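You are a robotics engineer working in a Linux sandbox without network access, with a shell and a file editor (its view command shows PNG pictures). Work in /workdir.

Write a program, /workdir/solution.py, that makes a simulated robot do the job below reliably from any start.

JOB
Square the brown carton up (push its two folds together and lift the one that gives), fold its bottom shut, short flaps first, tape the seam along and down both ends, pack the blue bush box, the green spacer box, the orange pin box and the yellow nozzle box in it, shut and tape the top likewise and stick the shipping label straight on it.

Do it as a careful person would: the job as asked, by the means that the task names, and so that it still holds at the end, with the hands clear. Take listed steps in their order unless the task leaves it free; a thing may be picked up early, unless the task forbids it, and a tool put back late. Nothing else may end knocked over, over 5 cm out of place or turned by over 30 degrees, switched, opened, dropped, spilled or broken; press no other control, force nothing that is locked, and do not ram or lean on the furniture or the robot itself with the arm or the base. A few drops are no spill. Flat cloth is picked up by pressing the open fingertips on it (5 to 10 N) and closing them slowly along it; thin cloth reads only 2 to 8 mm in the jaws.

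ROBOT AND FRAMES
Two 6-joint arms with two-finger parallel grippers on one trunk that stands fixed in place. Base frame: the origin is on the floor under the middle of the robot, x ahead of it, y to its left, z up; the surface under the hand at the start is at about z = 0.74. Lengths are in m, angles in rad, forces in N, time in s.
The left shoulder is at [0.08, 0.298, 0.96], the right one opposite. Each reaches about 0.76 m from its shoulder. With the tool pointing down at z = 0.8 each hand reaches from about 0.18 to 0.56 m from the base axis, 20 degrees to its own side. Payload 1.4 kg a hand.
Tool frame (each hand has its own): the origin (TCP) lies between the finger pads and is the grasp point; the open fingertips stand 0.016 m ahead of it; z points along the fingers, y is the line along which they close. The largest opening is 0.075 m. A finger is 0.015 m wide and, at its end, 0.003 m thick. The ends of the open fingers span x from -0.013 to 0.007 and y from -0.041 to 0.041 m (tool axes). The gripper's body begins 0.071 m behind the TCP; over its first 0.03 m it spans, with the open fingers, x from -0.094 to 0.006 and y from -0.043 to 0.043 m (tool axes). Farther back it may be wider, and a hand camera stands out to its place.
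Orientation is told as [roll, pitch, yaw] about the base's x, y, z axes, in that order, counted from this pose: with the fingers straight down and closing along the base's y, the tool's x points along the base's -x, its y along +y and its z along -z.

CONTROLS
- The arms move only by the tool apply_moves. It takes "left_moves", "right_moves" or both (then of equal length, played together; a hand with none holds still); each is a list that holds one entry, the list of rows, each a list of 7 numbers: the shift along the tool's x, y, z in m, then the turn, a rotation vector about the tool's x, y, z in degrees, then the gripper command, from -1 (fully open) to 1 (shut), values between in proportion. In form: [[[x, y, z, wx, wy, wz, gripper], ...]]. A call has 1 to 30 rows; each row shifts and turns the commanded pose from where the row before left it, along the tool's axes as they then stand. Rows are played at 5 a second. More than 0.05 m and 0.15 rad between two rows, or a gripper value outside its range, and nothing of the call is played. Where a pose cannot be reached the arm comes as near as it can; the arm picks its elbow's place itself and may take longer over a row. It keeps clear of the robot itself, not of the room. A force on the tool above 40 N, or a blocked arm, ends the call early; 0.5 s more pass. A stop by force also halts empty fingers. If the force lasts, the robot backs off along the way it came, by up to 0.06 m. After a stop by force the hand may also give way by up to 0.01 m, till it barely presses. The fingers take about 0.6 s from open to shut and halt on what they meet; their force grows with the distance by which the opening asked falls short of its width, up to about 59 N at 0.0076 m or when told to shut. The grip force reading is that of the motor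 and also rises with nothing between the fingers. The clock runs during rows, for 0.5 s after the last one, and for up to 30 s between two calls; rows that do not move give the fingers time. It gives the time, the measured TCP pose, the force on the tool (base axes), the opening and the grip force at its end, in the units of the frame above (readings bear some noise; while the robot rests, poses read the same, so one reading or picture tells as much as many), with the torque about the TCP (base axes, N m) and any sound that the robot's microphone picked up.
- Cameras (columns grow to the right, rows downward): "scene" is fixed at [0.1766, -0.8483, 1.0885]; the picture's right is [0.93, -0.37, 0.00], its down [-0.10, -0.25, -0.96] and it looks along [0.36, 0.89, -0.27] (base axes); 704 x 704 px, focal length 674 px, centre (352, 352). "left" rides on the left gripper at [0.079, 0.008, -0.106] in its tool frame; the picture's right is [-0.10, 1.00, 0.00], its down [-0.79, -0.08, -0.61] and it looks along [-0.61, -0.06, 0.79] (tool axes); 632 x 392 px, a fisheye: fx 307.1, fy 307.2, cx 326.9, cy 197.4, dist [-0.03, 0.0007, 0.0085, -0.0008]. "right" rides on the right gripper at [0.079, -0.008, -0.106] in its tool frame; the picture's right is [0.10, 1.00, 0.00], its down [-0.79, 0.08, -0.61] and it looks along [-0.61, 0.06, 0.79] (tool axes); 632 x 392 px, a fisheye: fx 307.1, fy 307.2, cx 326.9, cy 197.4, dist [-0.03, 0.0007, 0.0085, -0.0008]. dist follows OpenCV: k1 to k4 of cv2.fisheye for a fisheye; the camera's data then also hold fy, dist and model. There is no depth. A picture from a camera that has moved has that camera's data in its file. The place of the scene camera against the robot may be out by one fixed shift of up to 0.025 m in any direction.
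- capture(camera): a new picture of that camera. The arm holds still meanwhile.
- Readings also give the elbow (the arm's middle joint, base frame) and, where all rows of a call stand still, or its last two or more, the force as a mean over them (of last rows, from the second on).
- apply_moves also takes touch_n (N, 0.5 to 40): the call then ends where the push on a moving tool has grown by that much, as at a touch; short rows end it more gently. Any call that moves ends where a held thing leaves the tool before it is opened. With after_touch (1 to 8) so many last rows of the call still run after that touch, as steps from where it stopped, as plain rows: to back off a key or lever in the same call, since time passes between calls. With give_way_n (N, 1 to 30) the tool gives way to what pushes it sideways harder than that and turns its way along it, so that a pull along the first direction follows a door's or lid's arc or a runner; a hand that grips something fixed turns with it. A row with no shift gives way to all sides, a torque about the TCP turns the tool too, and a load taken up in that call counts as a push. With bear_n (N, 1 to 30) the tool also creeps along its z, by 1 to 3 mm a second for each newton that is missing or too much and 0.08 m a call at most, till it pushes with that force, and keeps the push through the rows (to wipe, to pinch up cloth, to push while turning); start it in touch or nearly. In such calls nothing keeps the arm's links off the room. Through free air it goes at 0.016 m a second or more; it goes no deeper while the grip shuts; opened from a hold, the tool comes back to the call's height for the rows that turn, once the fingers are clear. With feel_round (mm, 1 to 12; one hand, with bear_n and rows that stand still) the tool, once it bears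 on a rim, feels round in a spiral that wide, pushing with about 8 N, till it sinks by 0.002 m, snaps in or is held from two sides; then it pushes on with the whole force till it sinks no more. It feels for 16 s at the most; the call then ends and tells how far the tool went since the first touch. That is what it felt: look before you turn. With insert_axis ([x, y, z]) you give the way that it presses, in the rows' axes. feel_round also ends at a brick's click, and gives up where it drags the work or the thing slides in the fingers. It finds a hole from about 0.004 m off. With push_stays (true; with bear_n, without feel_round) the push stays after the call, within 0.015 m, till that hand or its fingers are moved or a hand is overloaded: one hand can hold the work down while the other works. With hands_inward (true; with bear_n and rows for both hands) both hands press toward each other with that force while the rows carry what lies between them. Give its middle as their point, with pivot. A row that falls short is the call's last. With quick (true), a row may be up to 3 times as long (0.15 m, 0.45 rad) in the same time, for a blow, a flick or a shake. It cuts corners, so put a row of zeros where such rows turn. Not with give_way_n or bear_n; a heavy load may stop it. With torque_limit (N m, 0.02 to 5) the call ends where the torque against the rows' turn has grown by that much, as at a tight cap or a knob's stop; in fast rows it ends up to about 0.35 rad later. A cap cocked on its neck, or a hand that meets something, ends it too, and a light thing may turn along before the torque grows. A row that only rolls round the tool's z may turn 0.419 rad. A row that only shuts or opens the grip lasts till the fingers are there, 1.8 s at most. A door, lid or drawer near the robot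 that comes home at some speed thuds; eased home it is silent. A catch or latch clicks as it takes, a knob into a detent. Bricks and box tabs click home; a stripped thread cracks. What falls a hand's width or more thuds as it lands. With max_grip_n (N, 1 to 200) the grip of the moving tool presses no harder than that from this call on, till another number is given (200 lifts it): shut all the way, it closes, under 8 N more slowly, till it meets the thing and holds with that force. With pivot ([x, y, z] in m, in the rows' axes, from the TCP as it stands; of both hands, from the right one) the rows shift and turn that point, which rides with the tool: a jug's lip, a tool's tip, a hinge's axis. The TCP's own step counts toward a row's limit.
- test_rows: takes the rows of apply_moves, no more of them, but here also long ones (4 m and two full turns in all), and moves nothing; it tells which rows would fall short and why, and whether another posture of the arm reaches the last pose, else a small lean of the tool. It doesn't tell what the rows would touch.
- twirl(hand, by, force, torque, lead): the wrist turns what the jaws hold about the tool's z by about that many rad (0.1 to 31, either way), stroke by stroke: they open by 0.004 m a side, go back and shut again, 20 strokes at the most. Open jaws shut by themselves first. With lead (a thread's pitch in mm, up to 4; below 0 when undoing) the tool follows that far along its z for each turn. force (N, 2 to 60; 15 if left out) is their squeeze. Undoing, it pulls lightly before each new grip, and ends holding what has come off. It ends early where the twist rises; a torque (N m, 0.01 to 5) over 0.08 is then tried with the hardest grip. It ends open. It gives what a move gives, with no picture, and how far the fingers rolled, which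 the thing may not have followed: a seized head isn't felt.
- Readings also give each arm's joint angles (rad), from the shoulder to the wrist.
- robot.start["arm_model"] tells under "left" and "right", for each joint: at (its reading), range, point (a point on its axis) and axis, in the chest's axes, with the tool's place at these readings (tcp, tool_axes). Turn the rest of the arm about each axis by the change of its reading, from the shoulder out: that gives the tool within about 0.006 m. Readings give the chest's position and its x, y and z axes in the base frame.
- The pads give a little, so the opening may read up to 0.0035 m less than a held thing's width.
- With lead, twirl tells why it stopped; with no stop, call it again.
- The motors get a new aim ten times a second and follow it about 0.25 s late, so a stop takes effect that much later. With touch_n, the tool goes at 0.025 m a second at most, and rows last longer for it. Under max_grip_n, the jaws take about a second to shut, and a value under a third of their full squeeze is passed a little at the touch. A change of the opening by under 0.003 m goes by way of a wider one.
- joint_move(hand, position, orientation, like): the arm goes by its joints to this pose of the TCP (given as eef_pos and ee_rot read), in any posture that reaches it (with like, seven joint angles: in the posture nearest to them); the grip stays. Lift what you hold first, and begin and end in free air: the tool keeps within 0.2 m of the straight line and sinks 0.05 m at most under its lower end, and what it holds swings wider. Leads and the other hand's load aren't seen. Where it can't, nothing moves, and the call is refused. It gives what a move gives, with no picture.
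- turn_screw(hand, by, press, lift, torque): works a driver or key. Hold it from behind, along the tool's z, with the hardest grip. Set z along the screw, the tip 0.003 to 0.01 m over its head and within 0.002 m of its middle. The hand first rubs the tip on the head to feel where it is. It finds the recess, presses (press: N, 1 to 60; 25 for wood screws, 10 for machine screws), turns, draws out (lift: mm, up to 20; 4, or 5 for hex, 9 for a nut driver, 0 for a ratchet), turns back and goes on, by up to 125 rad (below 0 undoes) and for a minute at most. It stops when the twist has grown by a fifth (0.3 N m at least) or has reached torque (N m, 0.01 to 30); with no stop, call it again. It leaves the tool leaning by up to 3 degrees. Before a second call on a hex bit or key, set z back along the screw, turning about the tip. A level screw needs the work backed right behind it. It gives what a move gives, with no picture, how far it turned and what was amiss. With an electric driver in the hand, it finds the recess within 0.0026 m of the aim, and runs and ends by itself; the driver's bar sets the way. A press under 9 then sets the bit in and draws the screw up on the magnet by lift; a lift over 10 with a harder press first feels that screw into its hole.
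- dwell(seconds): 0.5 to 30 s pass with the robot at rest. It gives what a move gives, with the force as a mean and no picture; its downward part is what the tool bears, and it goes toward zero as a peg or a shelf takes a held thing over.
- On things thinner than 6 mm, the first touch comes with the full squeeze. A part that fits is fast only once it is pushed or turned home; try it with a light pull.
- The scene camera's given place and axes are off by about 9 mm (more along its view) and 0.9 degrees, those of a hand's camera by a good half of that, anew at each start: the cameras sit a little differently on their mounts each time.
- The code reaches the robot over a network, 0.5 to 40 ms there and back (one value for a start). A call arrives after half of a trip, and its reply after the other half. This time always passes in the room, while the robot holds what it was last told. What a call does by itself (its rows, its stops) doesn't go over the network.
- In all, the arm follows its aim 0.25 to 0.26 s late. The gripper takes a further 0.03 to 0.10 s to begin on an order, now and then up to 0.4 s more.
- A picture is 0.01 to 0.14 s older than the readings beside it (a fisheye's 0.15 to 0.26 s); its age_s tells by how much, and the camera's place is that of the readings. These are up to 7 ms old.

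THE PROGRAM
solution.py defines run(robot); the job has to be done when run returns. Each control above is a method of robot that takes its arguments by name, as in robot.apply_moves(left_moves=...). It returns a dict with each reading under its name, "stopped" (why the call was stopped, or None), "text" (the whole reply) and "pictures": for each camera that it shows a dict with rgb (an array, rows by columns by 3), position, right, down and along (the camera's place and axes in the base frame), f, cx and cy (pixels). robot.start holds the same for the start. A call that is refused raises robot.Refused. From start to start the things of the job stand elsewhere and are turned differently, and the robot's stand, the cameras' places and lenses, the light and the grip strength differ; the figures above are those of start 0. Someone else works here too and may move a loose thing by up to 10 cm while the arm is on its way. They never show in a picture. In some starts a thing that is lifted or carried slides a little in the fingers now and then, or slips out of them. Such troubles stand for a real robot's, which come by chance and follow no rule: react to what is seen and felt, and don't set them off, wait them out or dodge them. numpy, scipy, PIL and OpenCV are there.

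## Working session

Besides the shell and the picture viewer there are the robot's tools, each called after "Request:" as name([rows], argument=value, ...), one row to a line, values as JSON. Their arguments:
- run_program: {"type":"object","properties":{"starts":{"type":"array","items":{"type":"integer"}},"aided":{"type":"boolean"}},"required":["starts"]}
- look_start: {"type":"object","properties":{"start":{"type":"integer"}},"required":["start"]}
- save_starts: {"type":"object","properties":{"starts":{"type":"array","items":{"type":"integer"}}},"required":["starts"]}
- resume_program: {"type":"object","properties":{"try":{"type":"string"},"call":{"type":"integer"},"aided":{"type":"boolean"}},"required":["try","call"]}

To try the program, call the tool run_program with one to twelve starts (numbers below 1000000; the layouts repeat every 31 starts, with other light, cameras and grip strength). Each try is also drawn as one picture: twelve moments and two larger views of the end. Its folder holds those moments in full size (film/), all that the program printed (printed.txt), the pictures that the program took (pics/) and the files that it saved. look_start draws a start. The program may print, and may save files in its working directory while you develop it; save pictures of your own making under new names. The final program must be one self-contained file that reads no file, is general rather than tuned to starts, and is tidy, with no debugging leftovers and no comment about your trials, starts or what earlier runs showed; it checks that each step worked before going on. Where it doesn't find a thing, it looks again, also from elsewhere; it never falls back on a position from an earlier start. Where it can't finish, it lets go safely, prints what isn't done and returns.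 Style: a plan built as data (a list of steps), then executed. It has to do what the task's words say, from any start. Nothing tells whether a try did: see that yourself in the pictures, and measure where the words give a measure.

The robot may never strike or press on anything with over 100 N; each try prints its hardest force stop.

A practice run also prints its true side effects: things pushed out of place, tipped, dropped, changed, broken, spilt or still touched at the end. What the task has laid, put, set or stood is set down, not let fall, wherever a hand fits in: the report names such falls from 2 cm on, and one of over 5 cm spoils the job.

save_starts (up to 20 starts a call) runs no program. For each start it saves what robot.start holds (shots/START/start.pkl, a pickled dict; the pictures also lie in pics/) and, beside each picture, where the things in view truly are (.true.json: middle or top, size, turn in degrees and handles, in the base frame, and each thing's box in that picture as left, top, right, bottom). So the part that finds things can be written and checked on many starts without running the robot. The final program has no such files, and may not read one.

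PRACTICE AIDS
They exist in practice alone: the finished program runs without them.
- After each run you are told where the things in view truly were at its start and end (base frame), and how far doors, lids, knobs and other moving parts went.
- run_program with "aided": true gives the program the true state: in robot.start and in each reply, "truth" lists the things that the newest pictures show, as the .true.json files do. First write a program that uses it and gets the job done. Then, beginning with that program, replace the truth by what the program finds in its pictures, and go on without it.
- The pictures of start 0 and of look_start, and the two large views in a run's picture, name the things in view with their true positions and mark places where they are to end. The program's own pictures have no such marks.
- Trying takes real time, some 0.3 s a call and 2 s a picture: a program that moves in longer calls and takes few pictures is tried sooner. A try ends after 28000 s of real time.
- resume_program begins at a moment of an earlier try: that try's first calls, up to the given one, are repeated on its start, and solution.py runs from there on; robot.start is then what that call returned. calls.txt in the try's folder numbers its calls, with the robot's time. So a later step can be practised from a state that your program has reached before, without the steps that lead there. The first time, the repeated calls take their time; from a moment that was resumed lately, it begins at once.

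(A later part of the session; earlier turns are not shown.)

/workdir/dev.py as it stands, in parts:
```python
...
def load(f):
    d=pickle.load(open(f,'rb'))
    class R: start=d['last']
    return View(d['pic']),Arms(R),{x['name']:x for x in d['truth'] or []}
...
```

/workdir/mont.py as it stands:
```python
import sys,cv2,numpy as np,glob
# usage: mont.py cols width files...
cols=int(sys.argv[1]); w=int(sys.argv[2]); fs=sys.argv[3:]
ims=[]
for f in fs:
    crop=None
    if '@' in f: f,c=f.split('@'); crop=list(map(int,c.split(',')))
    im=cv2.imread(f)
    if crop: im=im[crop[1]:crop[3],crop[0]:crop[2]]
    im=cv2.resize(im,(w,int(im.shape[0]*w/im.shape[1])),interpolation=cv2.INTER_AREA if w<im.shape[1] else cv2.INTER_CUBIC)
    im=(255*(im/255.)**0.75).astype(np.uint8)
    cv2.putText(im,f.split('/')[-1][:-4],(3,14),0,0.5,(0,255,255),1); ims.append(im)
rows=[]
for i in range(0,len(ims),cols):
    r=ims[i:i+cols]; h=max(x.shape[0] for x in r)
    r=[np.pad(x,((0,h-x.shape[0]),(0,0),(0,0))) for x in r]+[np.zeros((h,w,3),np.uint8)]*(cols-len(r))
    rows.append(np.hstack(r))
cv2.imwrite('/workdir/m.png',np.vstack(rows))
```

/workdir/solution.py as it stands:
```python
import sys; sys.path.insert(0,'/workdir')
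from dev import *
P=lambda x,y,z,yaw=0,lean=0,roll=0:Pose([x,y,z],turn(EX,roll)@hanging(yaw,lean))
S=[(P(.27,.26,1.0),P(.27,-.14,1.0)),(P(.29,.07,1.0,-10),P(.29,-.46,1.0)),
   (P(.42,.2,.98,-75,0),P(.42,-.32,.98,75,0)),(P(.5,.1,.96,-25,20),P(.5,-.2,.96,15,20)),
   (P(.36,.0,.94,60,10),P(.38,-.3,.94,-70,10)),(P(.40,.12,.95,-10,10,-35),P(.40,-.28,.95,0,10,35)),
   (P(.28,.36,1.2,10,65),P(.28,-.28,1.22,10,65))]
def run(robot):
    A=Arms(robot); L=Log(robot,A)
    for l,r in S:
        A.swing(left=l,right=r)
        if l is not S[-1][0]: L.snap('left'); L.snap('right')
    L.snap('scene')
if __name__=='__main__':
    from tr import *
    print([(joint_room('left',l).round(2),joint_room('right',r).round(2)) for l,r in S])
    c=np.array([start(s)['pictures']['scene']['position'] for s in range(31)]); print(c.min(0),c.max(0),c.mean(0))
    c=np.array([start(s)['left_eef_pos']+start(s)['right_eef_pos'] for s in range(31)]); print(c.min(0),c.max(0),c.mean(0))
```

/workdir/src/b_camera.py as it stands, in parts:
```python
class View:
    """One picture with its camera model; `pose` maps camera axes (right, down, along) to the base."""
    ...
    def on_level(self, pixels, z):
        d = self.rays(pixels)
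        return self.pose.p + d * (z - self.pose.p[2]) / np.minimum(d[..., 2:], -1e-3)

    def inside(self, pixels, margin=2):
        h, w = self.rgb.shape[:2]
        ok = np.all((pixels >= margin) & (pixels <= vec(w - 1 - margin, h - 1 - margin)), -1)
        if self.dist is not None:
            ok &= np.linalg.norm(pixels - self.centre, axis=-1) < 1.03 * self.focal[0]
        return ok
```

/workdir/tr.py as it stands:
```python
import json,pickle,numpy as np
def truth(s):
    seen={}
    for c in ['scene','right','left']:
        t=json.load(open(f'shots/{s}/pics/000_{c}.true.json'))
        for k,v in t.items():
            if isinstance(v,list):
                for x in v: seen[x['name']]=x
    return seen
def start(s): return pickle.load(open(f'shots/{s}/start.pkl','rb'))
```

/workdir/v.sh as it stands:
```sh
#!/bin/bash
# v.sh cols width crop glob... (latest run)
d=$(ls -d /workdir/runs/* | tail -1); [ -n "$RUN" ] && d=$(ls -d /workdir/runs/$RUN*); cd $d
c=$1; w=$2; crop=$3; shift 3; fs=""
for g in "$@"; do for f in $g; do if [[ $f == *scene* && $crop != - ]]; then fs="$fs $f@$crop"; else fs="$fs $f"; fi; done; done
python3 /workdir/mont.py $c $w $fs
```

View /workdir/start0/pics/000_scene.png

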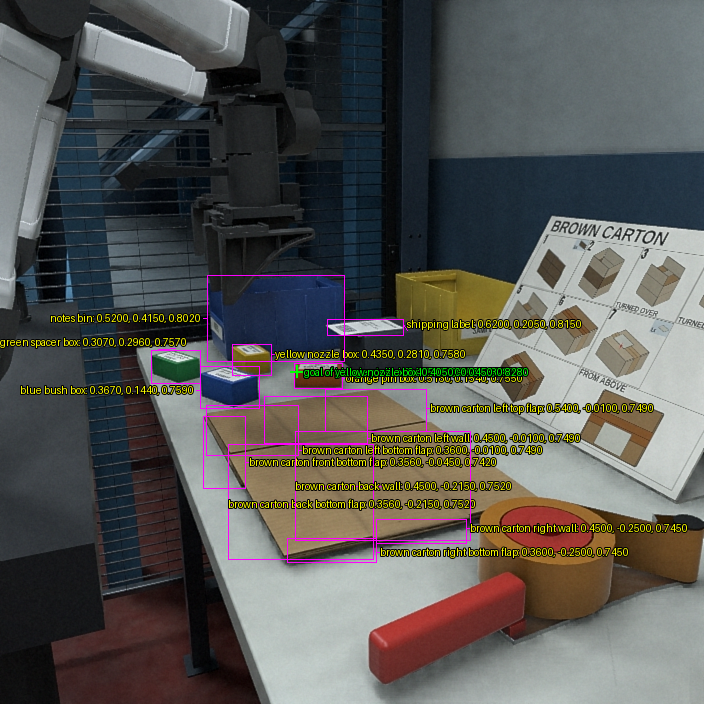

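```bash
cd /workdir && python3 lay.py && cp m.png lay.png && RUN=043_start17 ./v.sh 4 470 - '[01]*.png'; ls runs/043_start17; ls -la m.png runs/043_start17/m.png
```

```text
00_left.pkl
00_left.png
01_right.pkl
01_right.png
02_left.pkl
02_left.png
03_right.pkl
03_right.png
04_left.pkl
04_left.png
05_right.pkl
05_right.png
06_left.pkl
06_left.png
07_right.pkl
07_right.png
08_left.pkl
08_left.png
09_right.pkl
09_right.png
10_left.pkl
10_left.png
11_right.pkl
11_right.png
12_scene.pkl
12_scene.png
calls.txt
film
film.png
hist.pk
pics
printed.txt
solution.py
-rw-r--r-- 1 agent agent 2881228 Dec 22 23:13 m.pngls: cannot access 'runs/043_start17/m.png': No such file or directory
```

View /workdir/m.png

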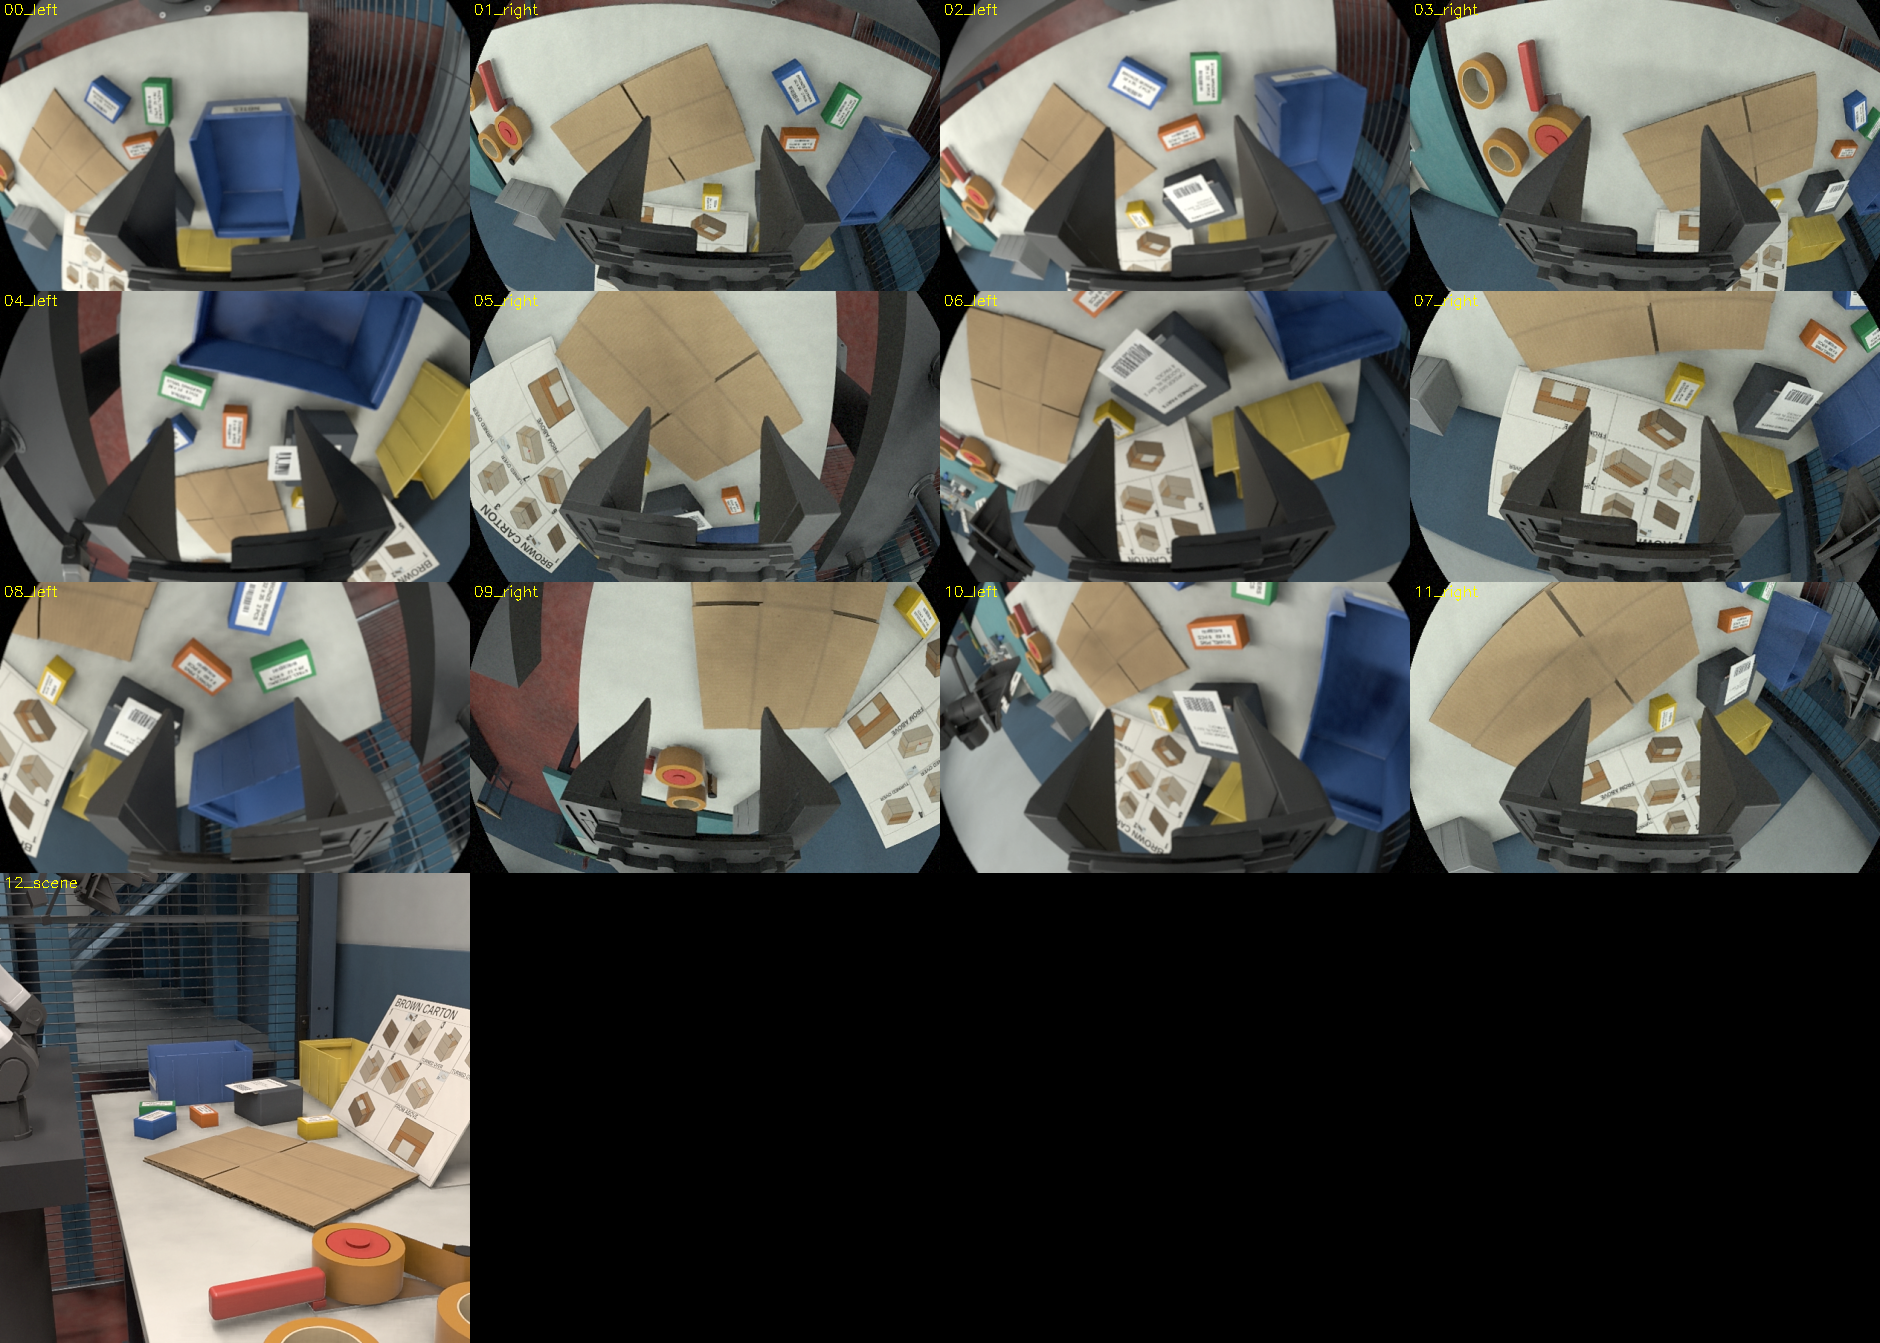

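View /workdir/lay.png

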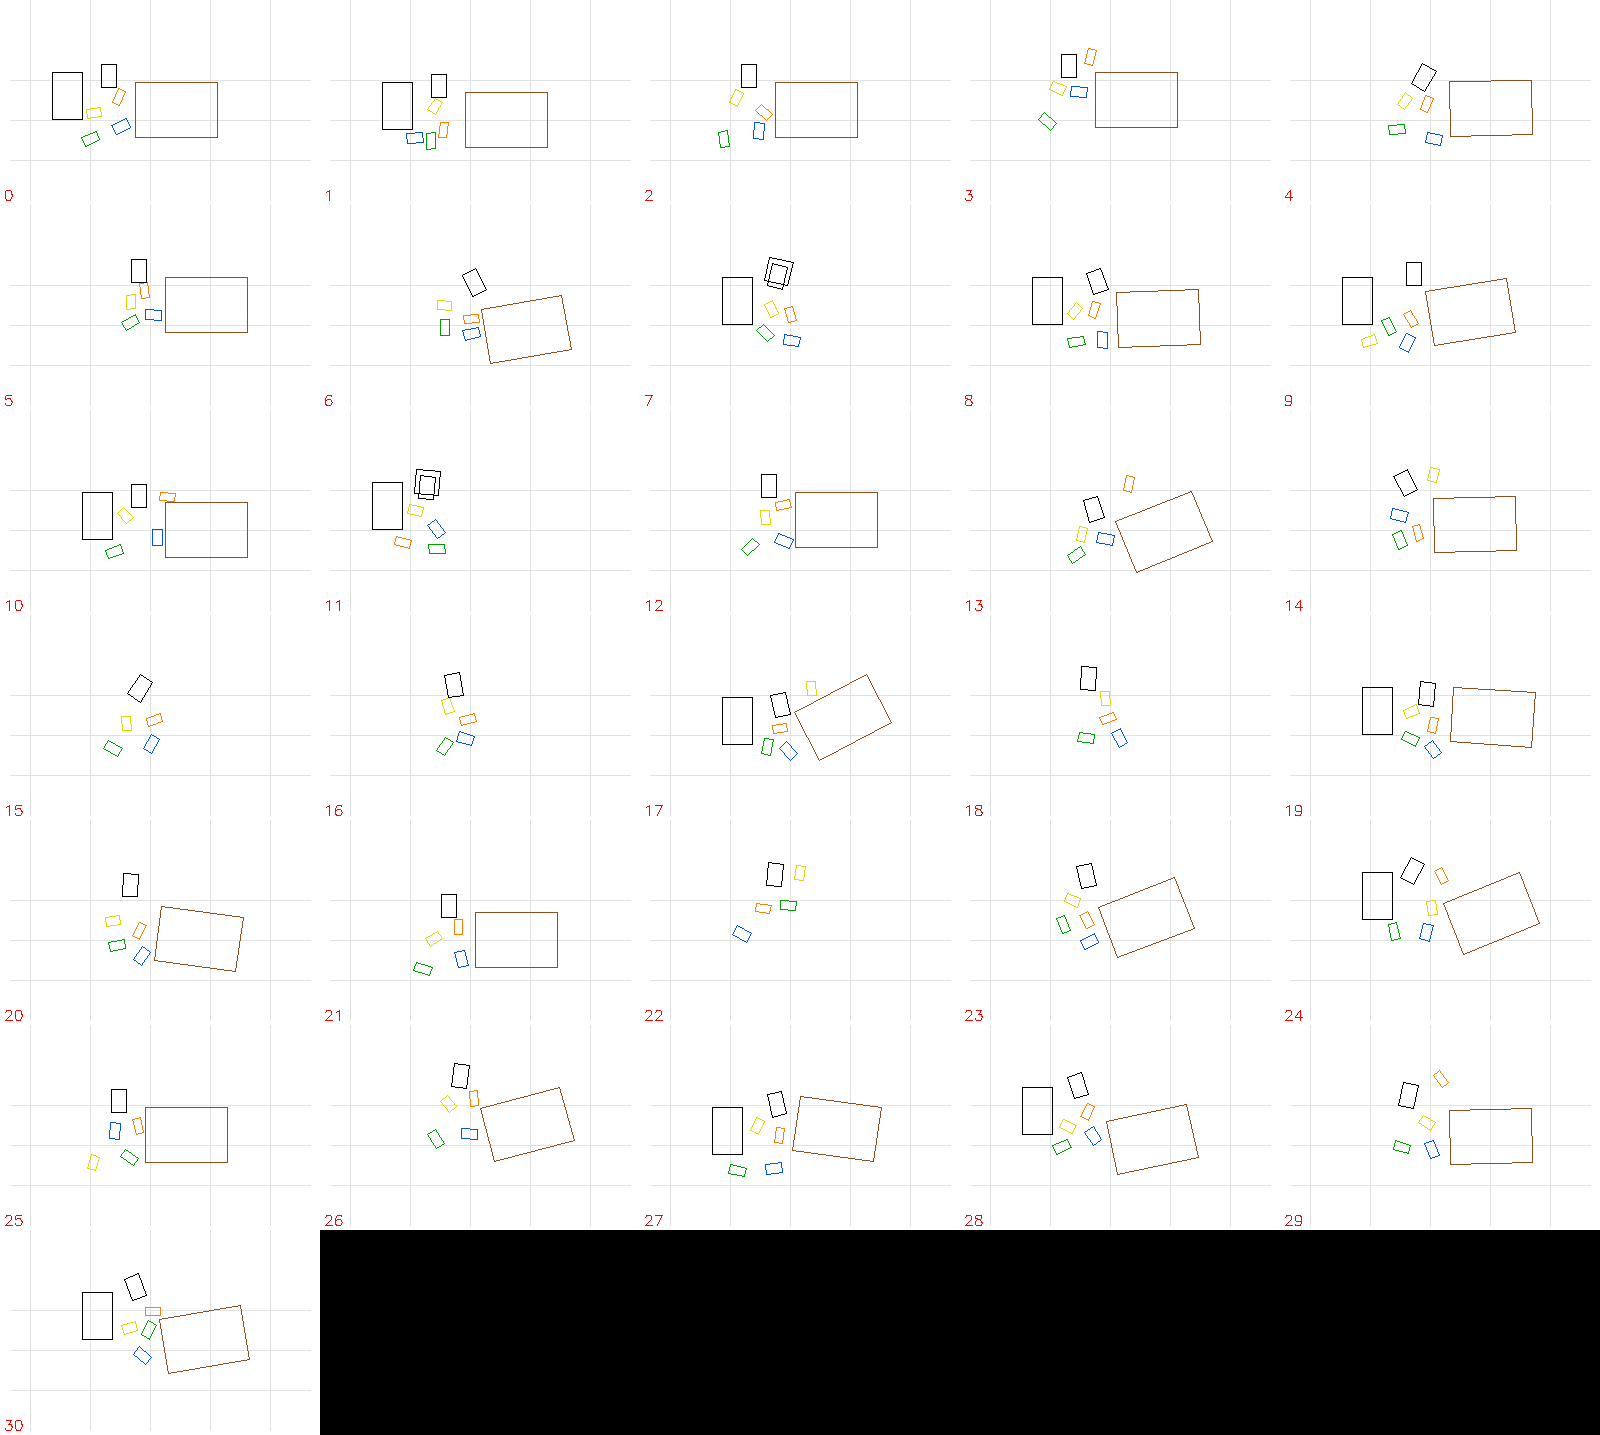

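```bash
cd /workdir && for r in 035 036 037 038 039 040 042; do echo "=== $r"; cat runs/${r}_start0/solution.py | grep -v '^import\|^from'; tail -1 runs/${r}_start0/calls.txt; done; cat mont.py
```

```text
=== 035
def run(robot):
    A=Arms(robot); L=Log(robot,A); A.gap['right']=0
    K=Pose([.403,-.133,.923],turn(EZ,-8)); A.aim['right']=roll(K,.135,.0,8,(-5,0,0))
    A.go('right',roll(K,.137,.02,10),roll(K,.135,.04,12),speed=.04); gs(A,K); L.snap('scene')
    A.go('right',roll(K,.11,.04,15),speed=.04); gs(A,K); L.snap('scene')
    A.go('right',roll(K,.10,.018,15,(0,0,-6)),speed=.04); gs(A,K); 
    A.go('right',roll(K,.04,.018,15,(0,0,-6)),speed=.04); gs(A,K); L.carton(); L.snap('scene')
    A.go('right',roll(K,-.02,.018,10,(0,0,-6)),speed=.04); gs(A,K); L.carton(); L.snap('scene'); L.snap('right');L.snap('left')
117 183.1 s capture
=== 036
def rl(K,u,z,tilt,F=(0,0,0),hd=188):
    g=K@gun([u,-.004,z],hd,tilt); W=vec(0,0,5.)
    return loaded('right',g@gr,K.R@vec(*F)+W,g@ROL,np.cross(g@COM-g@ROL,W))
def run(robot):
    A=Arms(robot); L=Log(robot,A); A.gap['right']=0
    K=Pose([.403,-.133,.923],turn(EZ,-8)); A.aim['right']=roll(K,-.02,.018,10,(0,0,-6)); A.aim['left']=loaded('left',strad(Pose([.403,-.134,.923],K.R),.003),vec(0,0,-14))
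    hold=lambda z:K@fingertip(vec(0,.06,z),hanging(-60,50))
    A.go('left',strad(K,.003),strad(K,.05)); L.carton()
    A.go('left',strad(K,.05,y=.1),hold(.05).moved([0,.04,0]),hold(.003),loaded('left',hold(.003),vec(0,0,-12)),gap=0,speed=.12); L.carton()
    A.go('right',rl(K,-.07,.018,25,(-3,0,-6),184),rl(K,-.118,.018,40,(-3,0,-6)),speed=.05); gs(A,K); L.snap('scene')
    A.go('right',rl(K,-.125,.022,42,(-3,0,0)),rl(K,-.155,.02,42,(-3,0,0)),speed=.05); gs(A,K)
    A.go('right',rl(K,-.15,-.015,44),rl(K,-.135,-.015,44,(4,0,0)),speed=.05); gs(A,K); L.snap('scene')
    A.go('right',rl(K,-.135,-.065,44,(4,0,-3)),speed=.05); gs(A,K); L.snap('scene');L.carton()
    for t in (30,15,0):
        A.go('right',rl(K,-.135-(44-t)*.0003,-.07,t,(4,0,-3)),speed=.05); gs(A,K,str(t)); L.snap('scene')
    A.go('right',rl(K,-.19,-.07,0),speed=.05); gs(A,K); L.snap('scene');L.carton()
134 206.1 s capture
=== 037
def rl(K,u,z,tilt,F=(0,0,0),hd=188):
    g=K@gun([u,-.004,z],hd,tilt); W=vec(0,0,5.)
    return loaded('right',g@gr,K.R@vec(*F)+W,g@ROL,np.cross(g@COM-g@ROL,W))
def run(robot):
    A=Arms(robot); L=Log(robot,A); A.gap['right']=0
    K=Pose([.403,-.133,.923],turn(EZ,-8)); A.aim['right']=roll(K,-.02,.018,10,(0,0,-6)); A.aim['left']=loaded('left',strad(Pose([.403,-.134,.923],K.R),.003),vec(0,0,-14))
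    hold=lambda z:K@fingertip(vec(0,.06,z),hanging(-60,50))
    A.go('left',strad(K,.003),strad(K,.05)); gs(A,K)
    A.go('left',strad(K,.05,y=.1),hold(.05).moved([0,.04,0]),hold(.003),loaded('left',hold(.003),vec(0,0,-12)),gap=0,speed=.12); gs(A,K); L.snap('scene')
    a=A.aim['right']; b=rl(K,-.07,.018,25,(-3,0,-6),184)
    for i in range(1,8):
        A.go('right',a.toward(b,i/7),speed=.05); gs(A,K); L.snap('scene')
134 195.9 s capture
=== 038
def rl(K,u,z,tilt,F=(0,0,0),hd=184,side=0):
    g=K@gun([u,-.004,z],hd,tilt,side); W=vec(0,0,5.)
    return loaded('right',g@gr,K.R@vec(*F)+W,g@ROL,np.cross(g@COM-g@ROL,W))
def run(robot):
    A=Arms(robot); L=Log(robot,A); A.gap['right']=0
    K=Pose([.403,-.133,.923],turn(EZ,-8)); A.aim['right']=roll(K,-.02,.018,10,(0,0,-6)); A.aim['left']=loaded('left',strad(Pose([.403,-.134,.923],K.R),.003),vec(0,0,-14))
    hold=lambda z:K@fingertip(vec(0.03,.05,z),hanging(-60,40))
    A.go('left',strad(K,.003),strad(K,.05))
    A.go('left',strad(K,.05,y=.1),hold(.05).moved([0,.04,0]),hold(.03),hold(.003),loaded('left',hold(.003),vec(0,0,-10)),gap=0,speed=.12); gs(A,K)
    for u,F,s in ((-.02,6,0),(-.04,6,0),(-.05,14,0),(-.065,14,0),(-.065,6,-4),(-.08,6,-4),(-.08,6,4),(-.095,6,4)):
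        A.go('right',rl(K,u,.018,12,(-2,0,-F),side=s),speed=.05); gs(A,K,str((u,F,s))); L.snap('scene')
135 197.6 s capture
=== 039
def rl(K,u,z,tilt,F=(0,0,0),hd=180,side=0,y=0):
    g=K@gun([u,y,z],hd,tilt,side); W=vec(0,0,5.)
    return loaded('right',g@gr,K.R@vec(*F)+W,g@ROL,np.cross(g@COM-g@ROL,W))
def run(robot):
    A=Arms(robot); L=Log(robot,A); A.gap['right']=0
    K=Pose([.403,-.133,.923],turn(EZ,-8)); A.aim['right']=roll(K,.18,.03,15)
    A.go('right',rl(K,.17,.05,15),rl(K,.11,.05,15),rl(K,.11,.022,15,side=4),speed=.08)
    for u,s,y in ((.11,4,0),(.085,4,0),(.085,0,0),(.06,0,0),(.06,4,0),(.035,4,0),(.035,0,0),(.01,0,0),(-.02,0,.01),(-.05,0,.01)):
        A.go('right',rl(K,u,.02,15,(-2,0,-4),side=s,y=y),speed=.04); gs(A,K,str((u,s,y))); L.snap('scene')
    A.go('right',rl(K,-.05,.06,15),speed=.04); gs(A,K); L.snap('scene')
    A.go('right',rl(K,-.05,.10,25),speed=.04); gs(A,K); L.snap('scene')
124 187.6 s capture
=== 040
def rl(K,u,z,tilt,F=(0,0,0),hd=180,side=0,y=0):
    g=K@gun([u,y,z],hd,tilt,side); W=vec(0,0,5.)
    return loaded('right',g@gr,K.R@vec(*F)+W,g@ROL,np.cross(g@COM-g@ROL,W))
def run(robot):
    A=Arms(robot); L=Log(robot,A); A.gap['right']=0
    K=Pose([.403,-.134,.923],turn(EZ,-8)); A.aim['right']=roll(K,.18,.03,15)
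    A.go('right',rl(K,.17,.05,15),rl(K,.11,.05,15),rl(K,.11,.022,15,side=2,y=-.008),speed=.08)
    for u,s,y,hd in ((.11,2,0,180),(.09,2,0,180),(.07,7,0,180),(.05,11,0,180),(.03,4,0,180),(.01,-4,0,180),(-.01,2,0,188),(-.03,2,-.008,180),(-.05,2,-.014,180),(-.07,2,0,180)):
        A.go('right',rl(K,u,.02,12,(-2,0,-4),side=s,y=y-.014,hd=hd),speed=.04); gs(A,K); L.snap('scene')
    A.go('right',rl(K,-.07,.06,12),speed=.04); gs(A,K); L.snap('scene')
    A.go('right',rl(K,-.07,.10,12),speed=.04); gs(A,K); L.snap('scene')
124 187.9 s capture
=== 042
def pinch(p,pitch,yaw=0,s=1): return Pose(p,hanging(yaw,90-pitch)@turn(EZ,90*s))
def lab(A,t=''): print(t,[(x['centre'],x['yaw'],x['tilt']) for x in A.last['truth'] if 'label' in x['name']],A.force('left').round(),A.width('left'),A.pose('left').p)
def run(robot):
    A=Arms(robot); L=Log(robot,A)
    A.swing(left=pinch([.50,.205,.90],30),left_gap=.03,right=Pose([.60,.03,.83],hanging(70,75)@turn(EZ,-90)).moved([-.03,-.03,.06]))
    A.play([dict(left=pinch([.52,.205,.827],15),right=A.aim['right'].moved([0,0,-.06]))]); L.snap('right')
    A.go('left',pinch([.556,.205,.827],15),speed=.05); lab(A); L.snap('right')
    A.play([dict(left_gap=0,rows=4)]); lab(A); L.snap('right'); L.snap('left')
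    for p in ((.556,.835),(.55,.85),(.55,.87),(.55,.89),(.50,.90)):
        A.go('left',pinch([p[0],.205,p[1]],15),speed=.04); lab(A); L.snap('right')
if __name__=='__main__':
    print(arm_posture('right',Pose([.57,.0,.83],hanging(70,75)@turn(EZ,-90)))[:2])
18 16.3 s capture
import sys,cv2,numpy as np,glob
# usage: mont.py cols width files...
cols=int(sys.argv[1]); w=int(sys.argv[2]); fs=sys.argv[3:]
ims=[]
for f in fs:
    crop=None
    if '@' in f: f,c=f.split('@'); crop=list(map(int,c.split(',')))
    im=cv2.imread(f)
    if crop: im=im[crop[1]:crop[3],crop[0]:crop[2]]
    im=cv2.resize(im,(w,int(im.shape[0]*w/im.shape[1])),interpolation=cv2.INTER_AREA if w<im.shape[1] else cv2.INTER_CUBIC)
    im=(255*(im/255.)**0.75).astype(np.uint8)
    cv2.putText(im,f.split('/')[-1][:-4],(3,14),0,0.5,(0,255,255),1); ims.append(im)
rows=[]
for i in range(0,len(ims),cols):
    r=ims[i:i+cols]; h=max(x.shape[0] for x in r)
    r=[np.pad(x,((0,h-x.shape[0]),(0,0),(0,0))) for x in r]+[np.zeros((h,w,3),np.uint8)]*(cols-len(r))
    rows.append(np.hstack(r))
cv2.imwrite('/workdir/m.png',np.vstack(rows))
```

```bash
cd /workdir && python3 mont.py 6 316 $(for s in 0 1 2 4 5 7 8 9 10 11 12 13 14 15 16 18 19 20 21 23 25 27 28 29; do echo shots/$s/pics/000_right.png; done); python3 - <<'E'
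from dev import *
v,A,T=load('runs/043_start17/01_right.pkl')
for n,x in T.items(): print(n,{k:w for k,w in x.items() if k!='name'})
d=pickle.load(open('runs/043_start17/01_right.pkl','rb')); print({k:v for k,v in d['pic'].items() if k!='rgb'}); print(d['last'].keys())
E
```

```text
brown carton {'centre': [0.448, -0.19, 0.742], 'size': [0.24, 0.101, 0.004], 'yaw': -62.0, 'tilt': 0, 'foot_top_z': [0.74, 0.743]}
blue bush box {'centre': [0.32, 0.007, 0.759], 'size': [0.05, 0.08, 0.038], 'yaw': -47.0, 'tilt': 0, 'foot_top_z': [0.74, 0.778]}
brown carton inside {'top': [0.409, -0.211, 0.828], 'size': [0.228, 0.158], 'yaw': -62.0}
green spacer box {'centre': [0.341, 0.112, 0.757], 'size': [0.045, 0.08, 0.034], 'yaw': -100.0, 'tilt': 0, 'foot_top_z': [0.74, 0.774]}
orange pin box {'centre': [0.432, 0.05, 0.755], 'size': [0.04, 0.075, 0.03], 'yaw': -172.0, 'tilt': 0, 'foot_top_z': [0.74, 0.77]}
yellow nozzle box {'centre': [0.633, -0.106, 0.758], 'size': [0.045, 0.07, 0.036], 'yaw': 93.0, 'tilt': 0, 'foot_top_z': [0.74, 0.776]}
shipping label {'centre': [0.55, 0.047, 0.815], 'size': [0.076, 0.114, 0.0], 'yaw': -77.0, 'tilt': 0, 'foot_top_z': [0.814, 0.816]}
brown carton left bottom flap {'centre': [0.352, -0.202, 0.749], 'handles': [[0.334, -0.242, 0.75]], 'moves': 'turns', 'axis': [0.47, -0.88, 0.03], 'pivot': [0.39, -0.182, 0.749], 'now': 0.0, 'shut_open': [90.0, 0.0]}
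brown carton front bottom flap {'centre': [0.365, -0.235, 0.742], 'handles': [[0.316, -0.217, 0.742]], 'moves': 'turns', 'axis': [-0.47, 0.88, 0.0], 'pivot': [0.403, -0.214, 0.742], 'now': 0.0, 'shut_open': [90.0, 0.0]}
brown carton left wall {'centre': [0.431, -0.159, 0.749], 'moves': 'turns', 'axis': [-0.88, -0.47, 0.0], 'pivot': [0.471, -0.234, 0.75], 'now': 2.0, 'shut_open': [90.0, 0.0]}
notes bin {'centre': [0.47, 0.265, 0.802], 'size': [0.15, 0.235, 0.125], 'yaw': -90.0, 'tilt': 0, 'foot_top_z': [0.74, 0.865], 'handles': [[0.356, 0.265, 0.805]]}
brown carton left top flap {'centre': [0.511, -0.117, 0.749], 'handles': [[0.541, -0.1, 0.749]], 'moves': 'turns', 'axis': [-0.47, 0.88, -0.03], 'pivot': [0.472, -0.137, 0.749], 'now': 0.0, 'shut_open': [90.0, 0.0]}
brown carton front top flap {'centre': [0.531, -0.146, 0.742], 'handles': [[0.561, -0.13, 0.742]], 'moves': 'turns', 'axis': [0.47, -0.88, 0.0], 'pivot': [0.493, -0.166, 0.742], 'now': 0.0, 'shut_open': [90.0, 0.0]}
brown carton back bottom flap {'centre': [0.446, -0.384, 0.752], 'handles': [[0.433, -0.435, 0.752]], 'moves': 'turns', 'axis': [0.47, -0.88, 0.0], 'pivot': [0.484, -0.364, 0.752], 'now': 0.0, 'shut_open': [90.0, 0.0]}
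brown carton back wall {'centre': [0.528, -0.34, 0.752], 'moves': 'turns', 'axis': [-0.88, -0.47, 0.0], 'pivot': [0.585, -0.446, 0.75], 'now': 178.0, 'shut_open': [90.0, 0.0]}
brown carton right bottom flap {'centre': [0.466, -0.414, 0.745], 'handles': [[0.422, -0.406, 0.744]], 'moves': 'turns', 'axis': [-0.47, 0.88, -0.03], 'pivot': [0.504, -0.393, 0.745], 'now': -0.0, 'shut_open': [90.0, 0.0]}
{'position': array([ 0.191, -0.148,  1.107]), 'right': array([-0.103,  0.995,  0.002]), 'down': array([0.79 , 0.081, 0.608]), 'along': array([ 0.605,  0.064, -0.794]), 'f': 307.1, 'cx': 326.9, 'cy': 197.4, 'fy': 307.2, 'dist': array([-0.03 ,  0.001,  0.009, -0.001]), 'model': 'fisheye', 'age_s': 0.205}
dict_keys(['stopped', 'text', 't', 'left_eef_pos', 'left_ee_rot', 'left_contact_force', 'left_wrist_torque', 'left_gripper_width', 'left_grip_force', 'left_joint angles', 'left_elbow', 'right_eef_pos', 'right_ee_rot', 'right_contact_force', 'right_wrist_torque', 'right_gripper_width', 'right_grip_force', 'right_joint angles', 'right_elbow', "left joints allow a turn about the tool's z of", "right joints allow a turn about the tool's z of", 'chest position', 'chest axes'])
```

View /workdir/m.png

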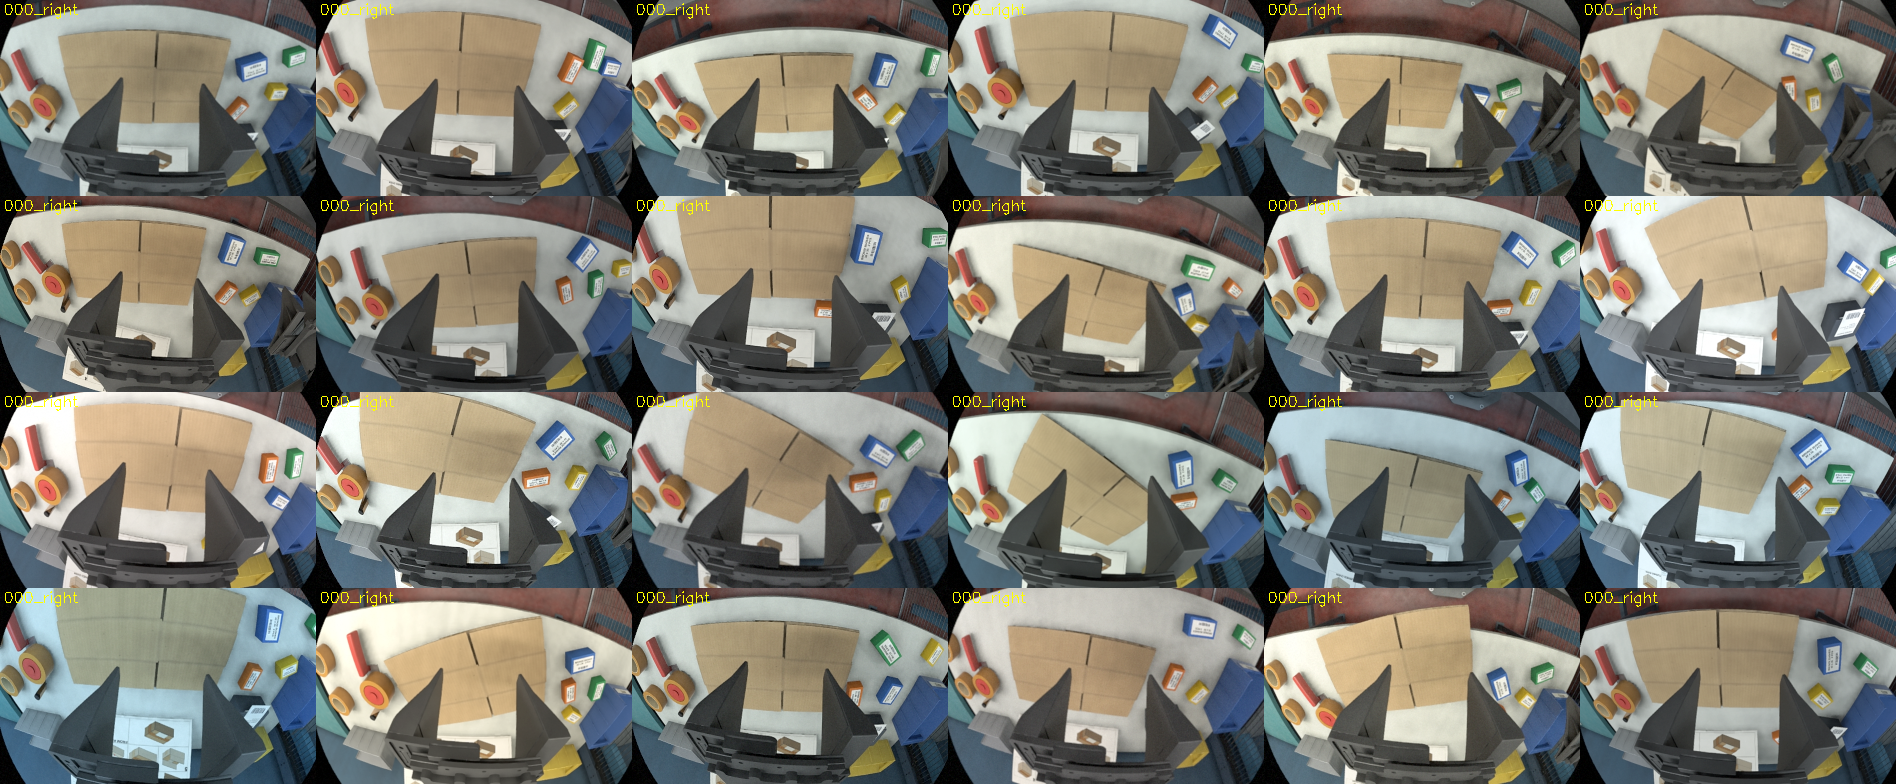

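```bash
cd /workdir && cat > c1.py <<'E'
from dev import *
from tr import *
def chroma(rgb):
    l=np.log(cv2.GaussianBlur(rgb.astype(np.float32),(0,0),.7)+4)
    return np.dstack([l[...,0]-l[...,1],l[...,2]-l[...,1],l[...,1]])
def white(rgb):
    c=chroma(rgb); m=rgb.min(2); ok=(rgb.max(2)<250)&(np.abs(c[...,:2]).max(2)<.3)
    t=np.percentile(m[ok],90); sel=ok&(m>=t)
    return np.median(c[sel],0),(rgb.max(2)>=250).mean()
S=300;im=np.full((1200,1200,3),255,np.uint8)
for k in np.arange(-2,2.01,.25):
    c=(200,200,200) if k%1 else (100,100,100)
    cv2.line(im,(int(600+k*S),0),(int(600+k*S),1200),c); cv2.line(im,(0,int(500-k*S)),(1200,int(500-k*S)),c)
rng=np.random.default_rng(0)
for s in range(31):
    st=start(s); T=truth(s); o=''
    for cam in ('left','right','scene'):
        v=View(st['pictures'][cam]); w,sat=white(v.rgb); c=chroma(v.rgb)-w; o+=' %s %.2f'%(np.round(w,2),sat)
        h,wd=c.shape[:2]; px=rng.random((6000,2))*[wd,h]; P=v.on_level(px,.76)
        ok=(P[:,0]>.28)&(P[:,0]<.65)&(P[:,1]>-.65)&(P[:,1]<.33)&v.inside(px)
        for x,y in px[ok].astype(int):
            if v.rgb[y,x].max()<35: continue
            a,b,_=c[y,x]; col=v.rgb[y,x][::-1]/np.exp([w[1],0,w[0]])/np.exp(w[2])*230
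            cv2.circle(im,(int(600+a*S),int(500-b*S)),1,tuple(float(min(255,x)) for x in col),-1)
    if s%2==0: print(s,o)
cv2.imwrite('m.png',im)
E
python3 c1.py
```

```text
0  [-0.06 -0.01  5.35] 0.00 [-0.07 -0.02  5.3 ] 0.00 [-0.03 -0.02  5.31] 0.00
2  [-0.01 -0.11  5.22] 0.00 [-0.04 -0.07  5.44] 0.00 [-0.02 -0.08  5.39] 0.00
4  [-0.03 -0.06  5.19] 0.00 [-0.04 -0.04  5.39] 0.00 [-0.03 -0.03  5.32] 0.00
6  [-0.05 -0.04  5.37] 0.00 [-0.05 -0.01  5.36] 0.00 [-0.02 -0.03  5.51] 0.04
8  [ 0.02 -0.1   5.35] 0.00 [ 0.01 -0.1   5.31] 0.00 [-0.03 -0.13  5.46] 0.00
10  [-0.02 -0.04  5.02] 0.00 [-0.02 -0.04  5.34] 0.00 [ 0.   -0.05  5.22] 0.00
12  [-0.01 -0.05  5.3 ] 0.00 [-0.03 -0.04  5.43] 0.00 [-0.01 -0.1   5.35] 0.00
14  [ 0.   -0.05  5.43] 0.03 [ 0.02 -0.04  5.43] 0.05 [ 0.09 -0.07  5.28] 0.05
16  [-0.02 -0.03  5.32] 0.00 [-0.02 -0.03  5.33] 0.00 [ 0.01 -0.04  5.3 ] 0.00
18  [-0.06 -0.05  5.39] 0.02 [-0.07 -0.06  5.46] 0.01 [-0.01 -0.05  5.45] 0.00
20  [-0.05 -0.02  5.18] 0.00 [-0.12  0.03  5.43] 0.01 [-0.03 -0.03  5.49] 0.01
22  [-0.03 -0.04  5.31] 0.01 [-0.02 -0.04  5.37] 0.00 [ 0.03 -0.07  5.44] 0.01
24  [-0.05 -0.07  5.2 ] 0.00 [ 0.   -0.08  5.26] 0.00 [-0.   -0.09  5.37] 0.00
26  [-0.01 -0.06  5.36] 0.01 [-0.03 -0.04  5.29] 0.00 [-0.   -0.07  5.33] 0.00
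28  [-0.04 -0.09  5.45] 0.05 [ 0.   -0.1   5.44] 0.03 [-0.02 -0.08  5.49] 0.13
30  [-0.02  0.01  5.26] 0.00 [-0.02 -0.04  5.22] 0.00 [-0.03 -0.02  5.45] 0.00
```

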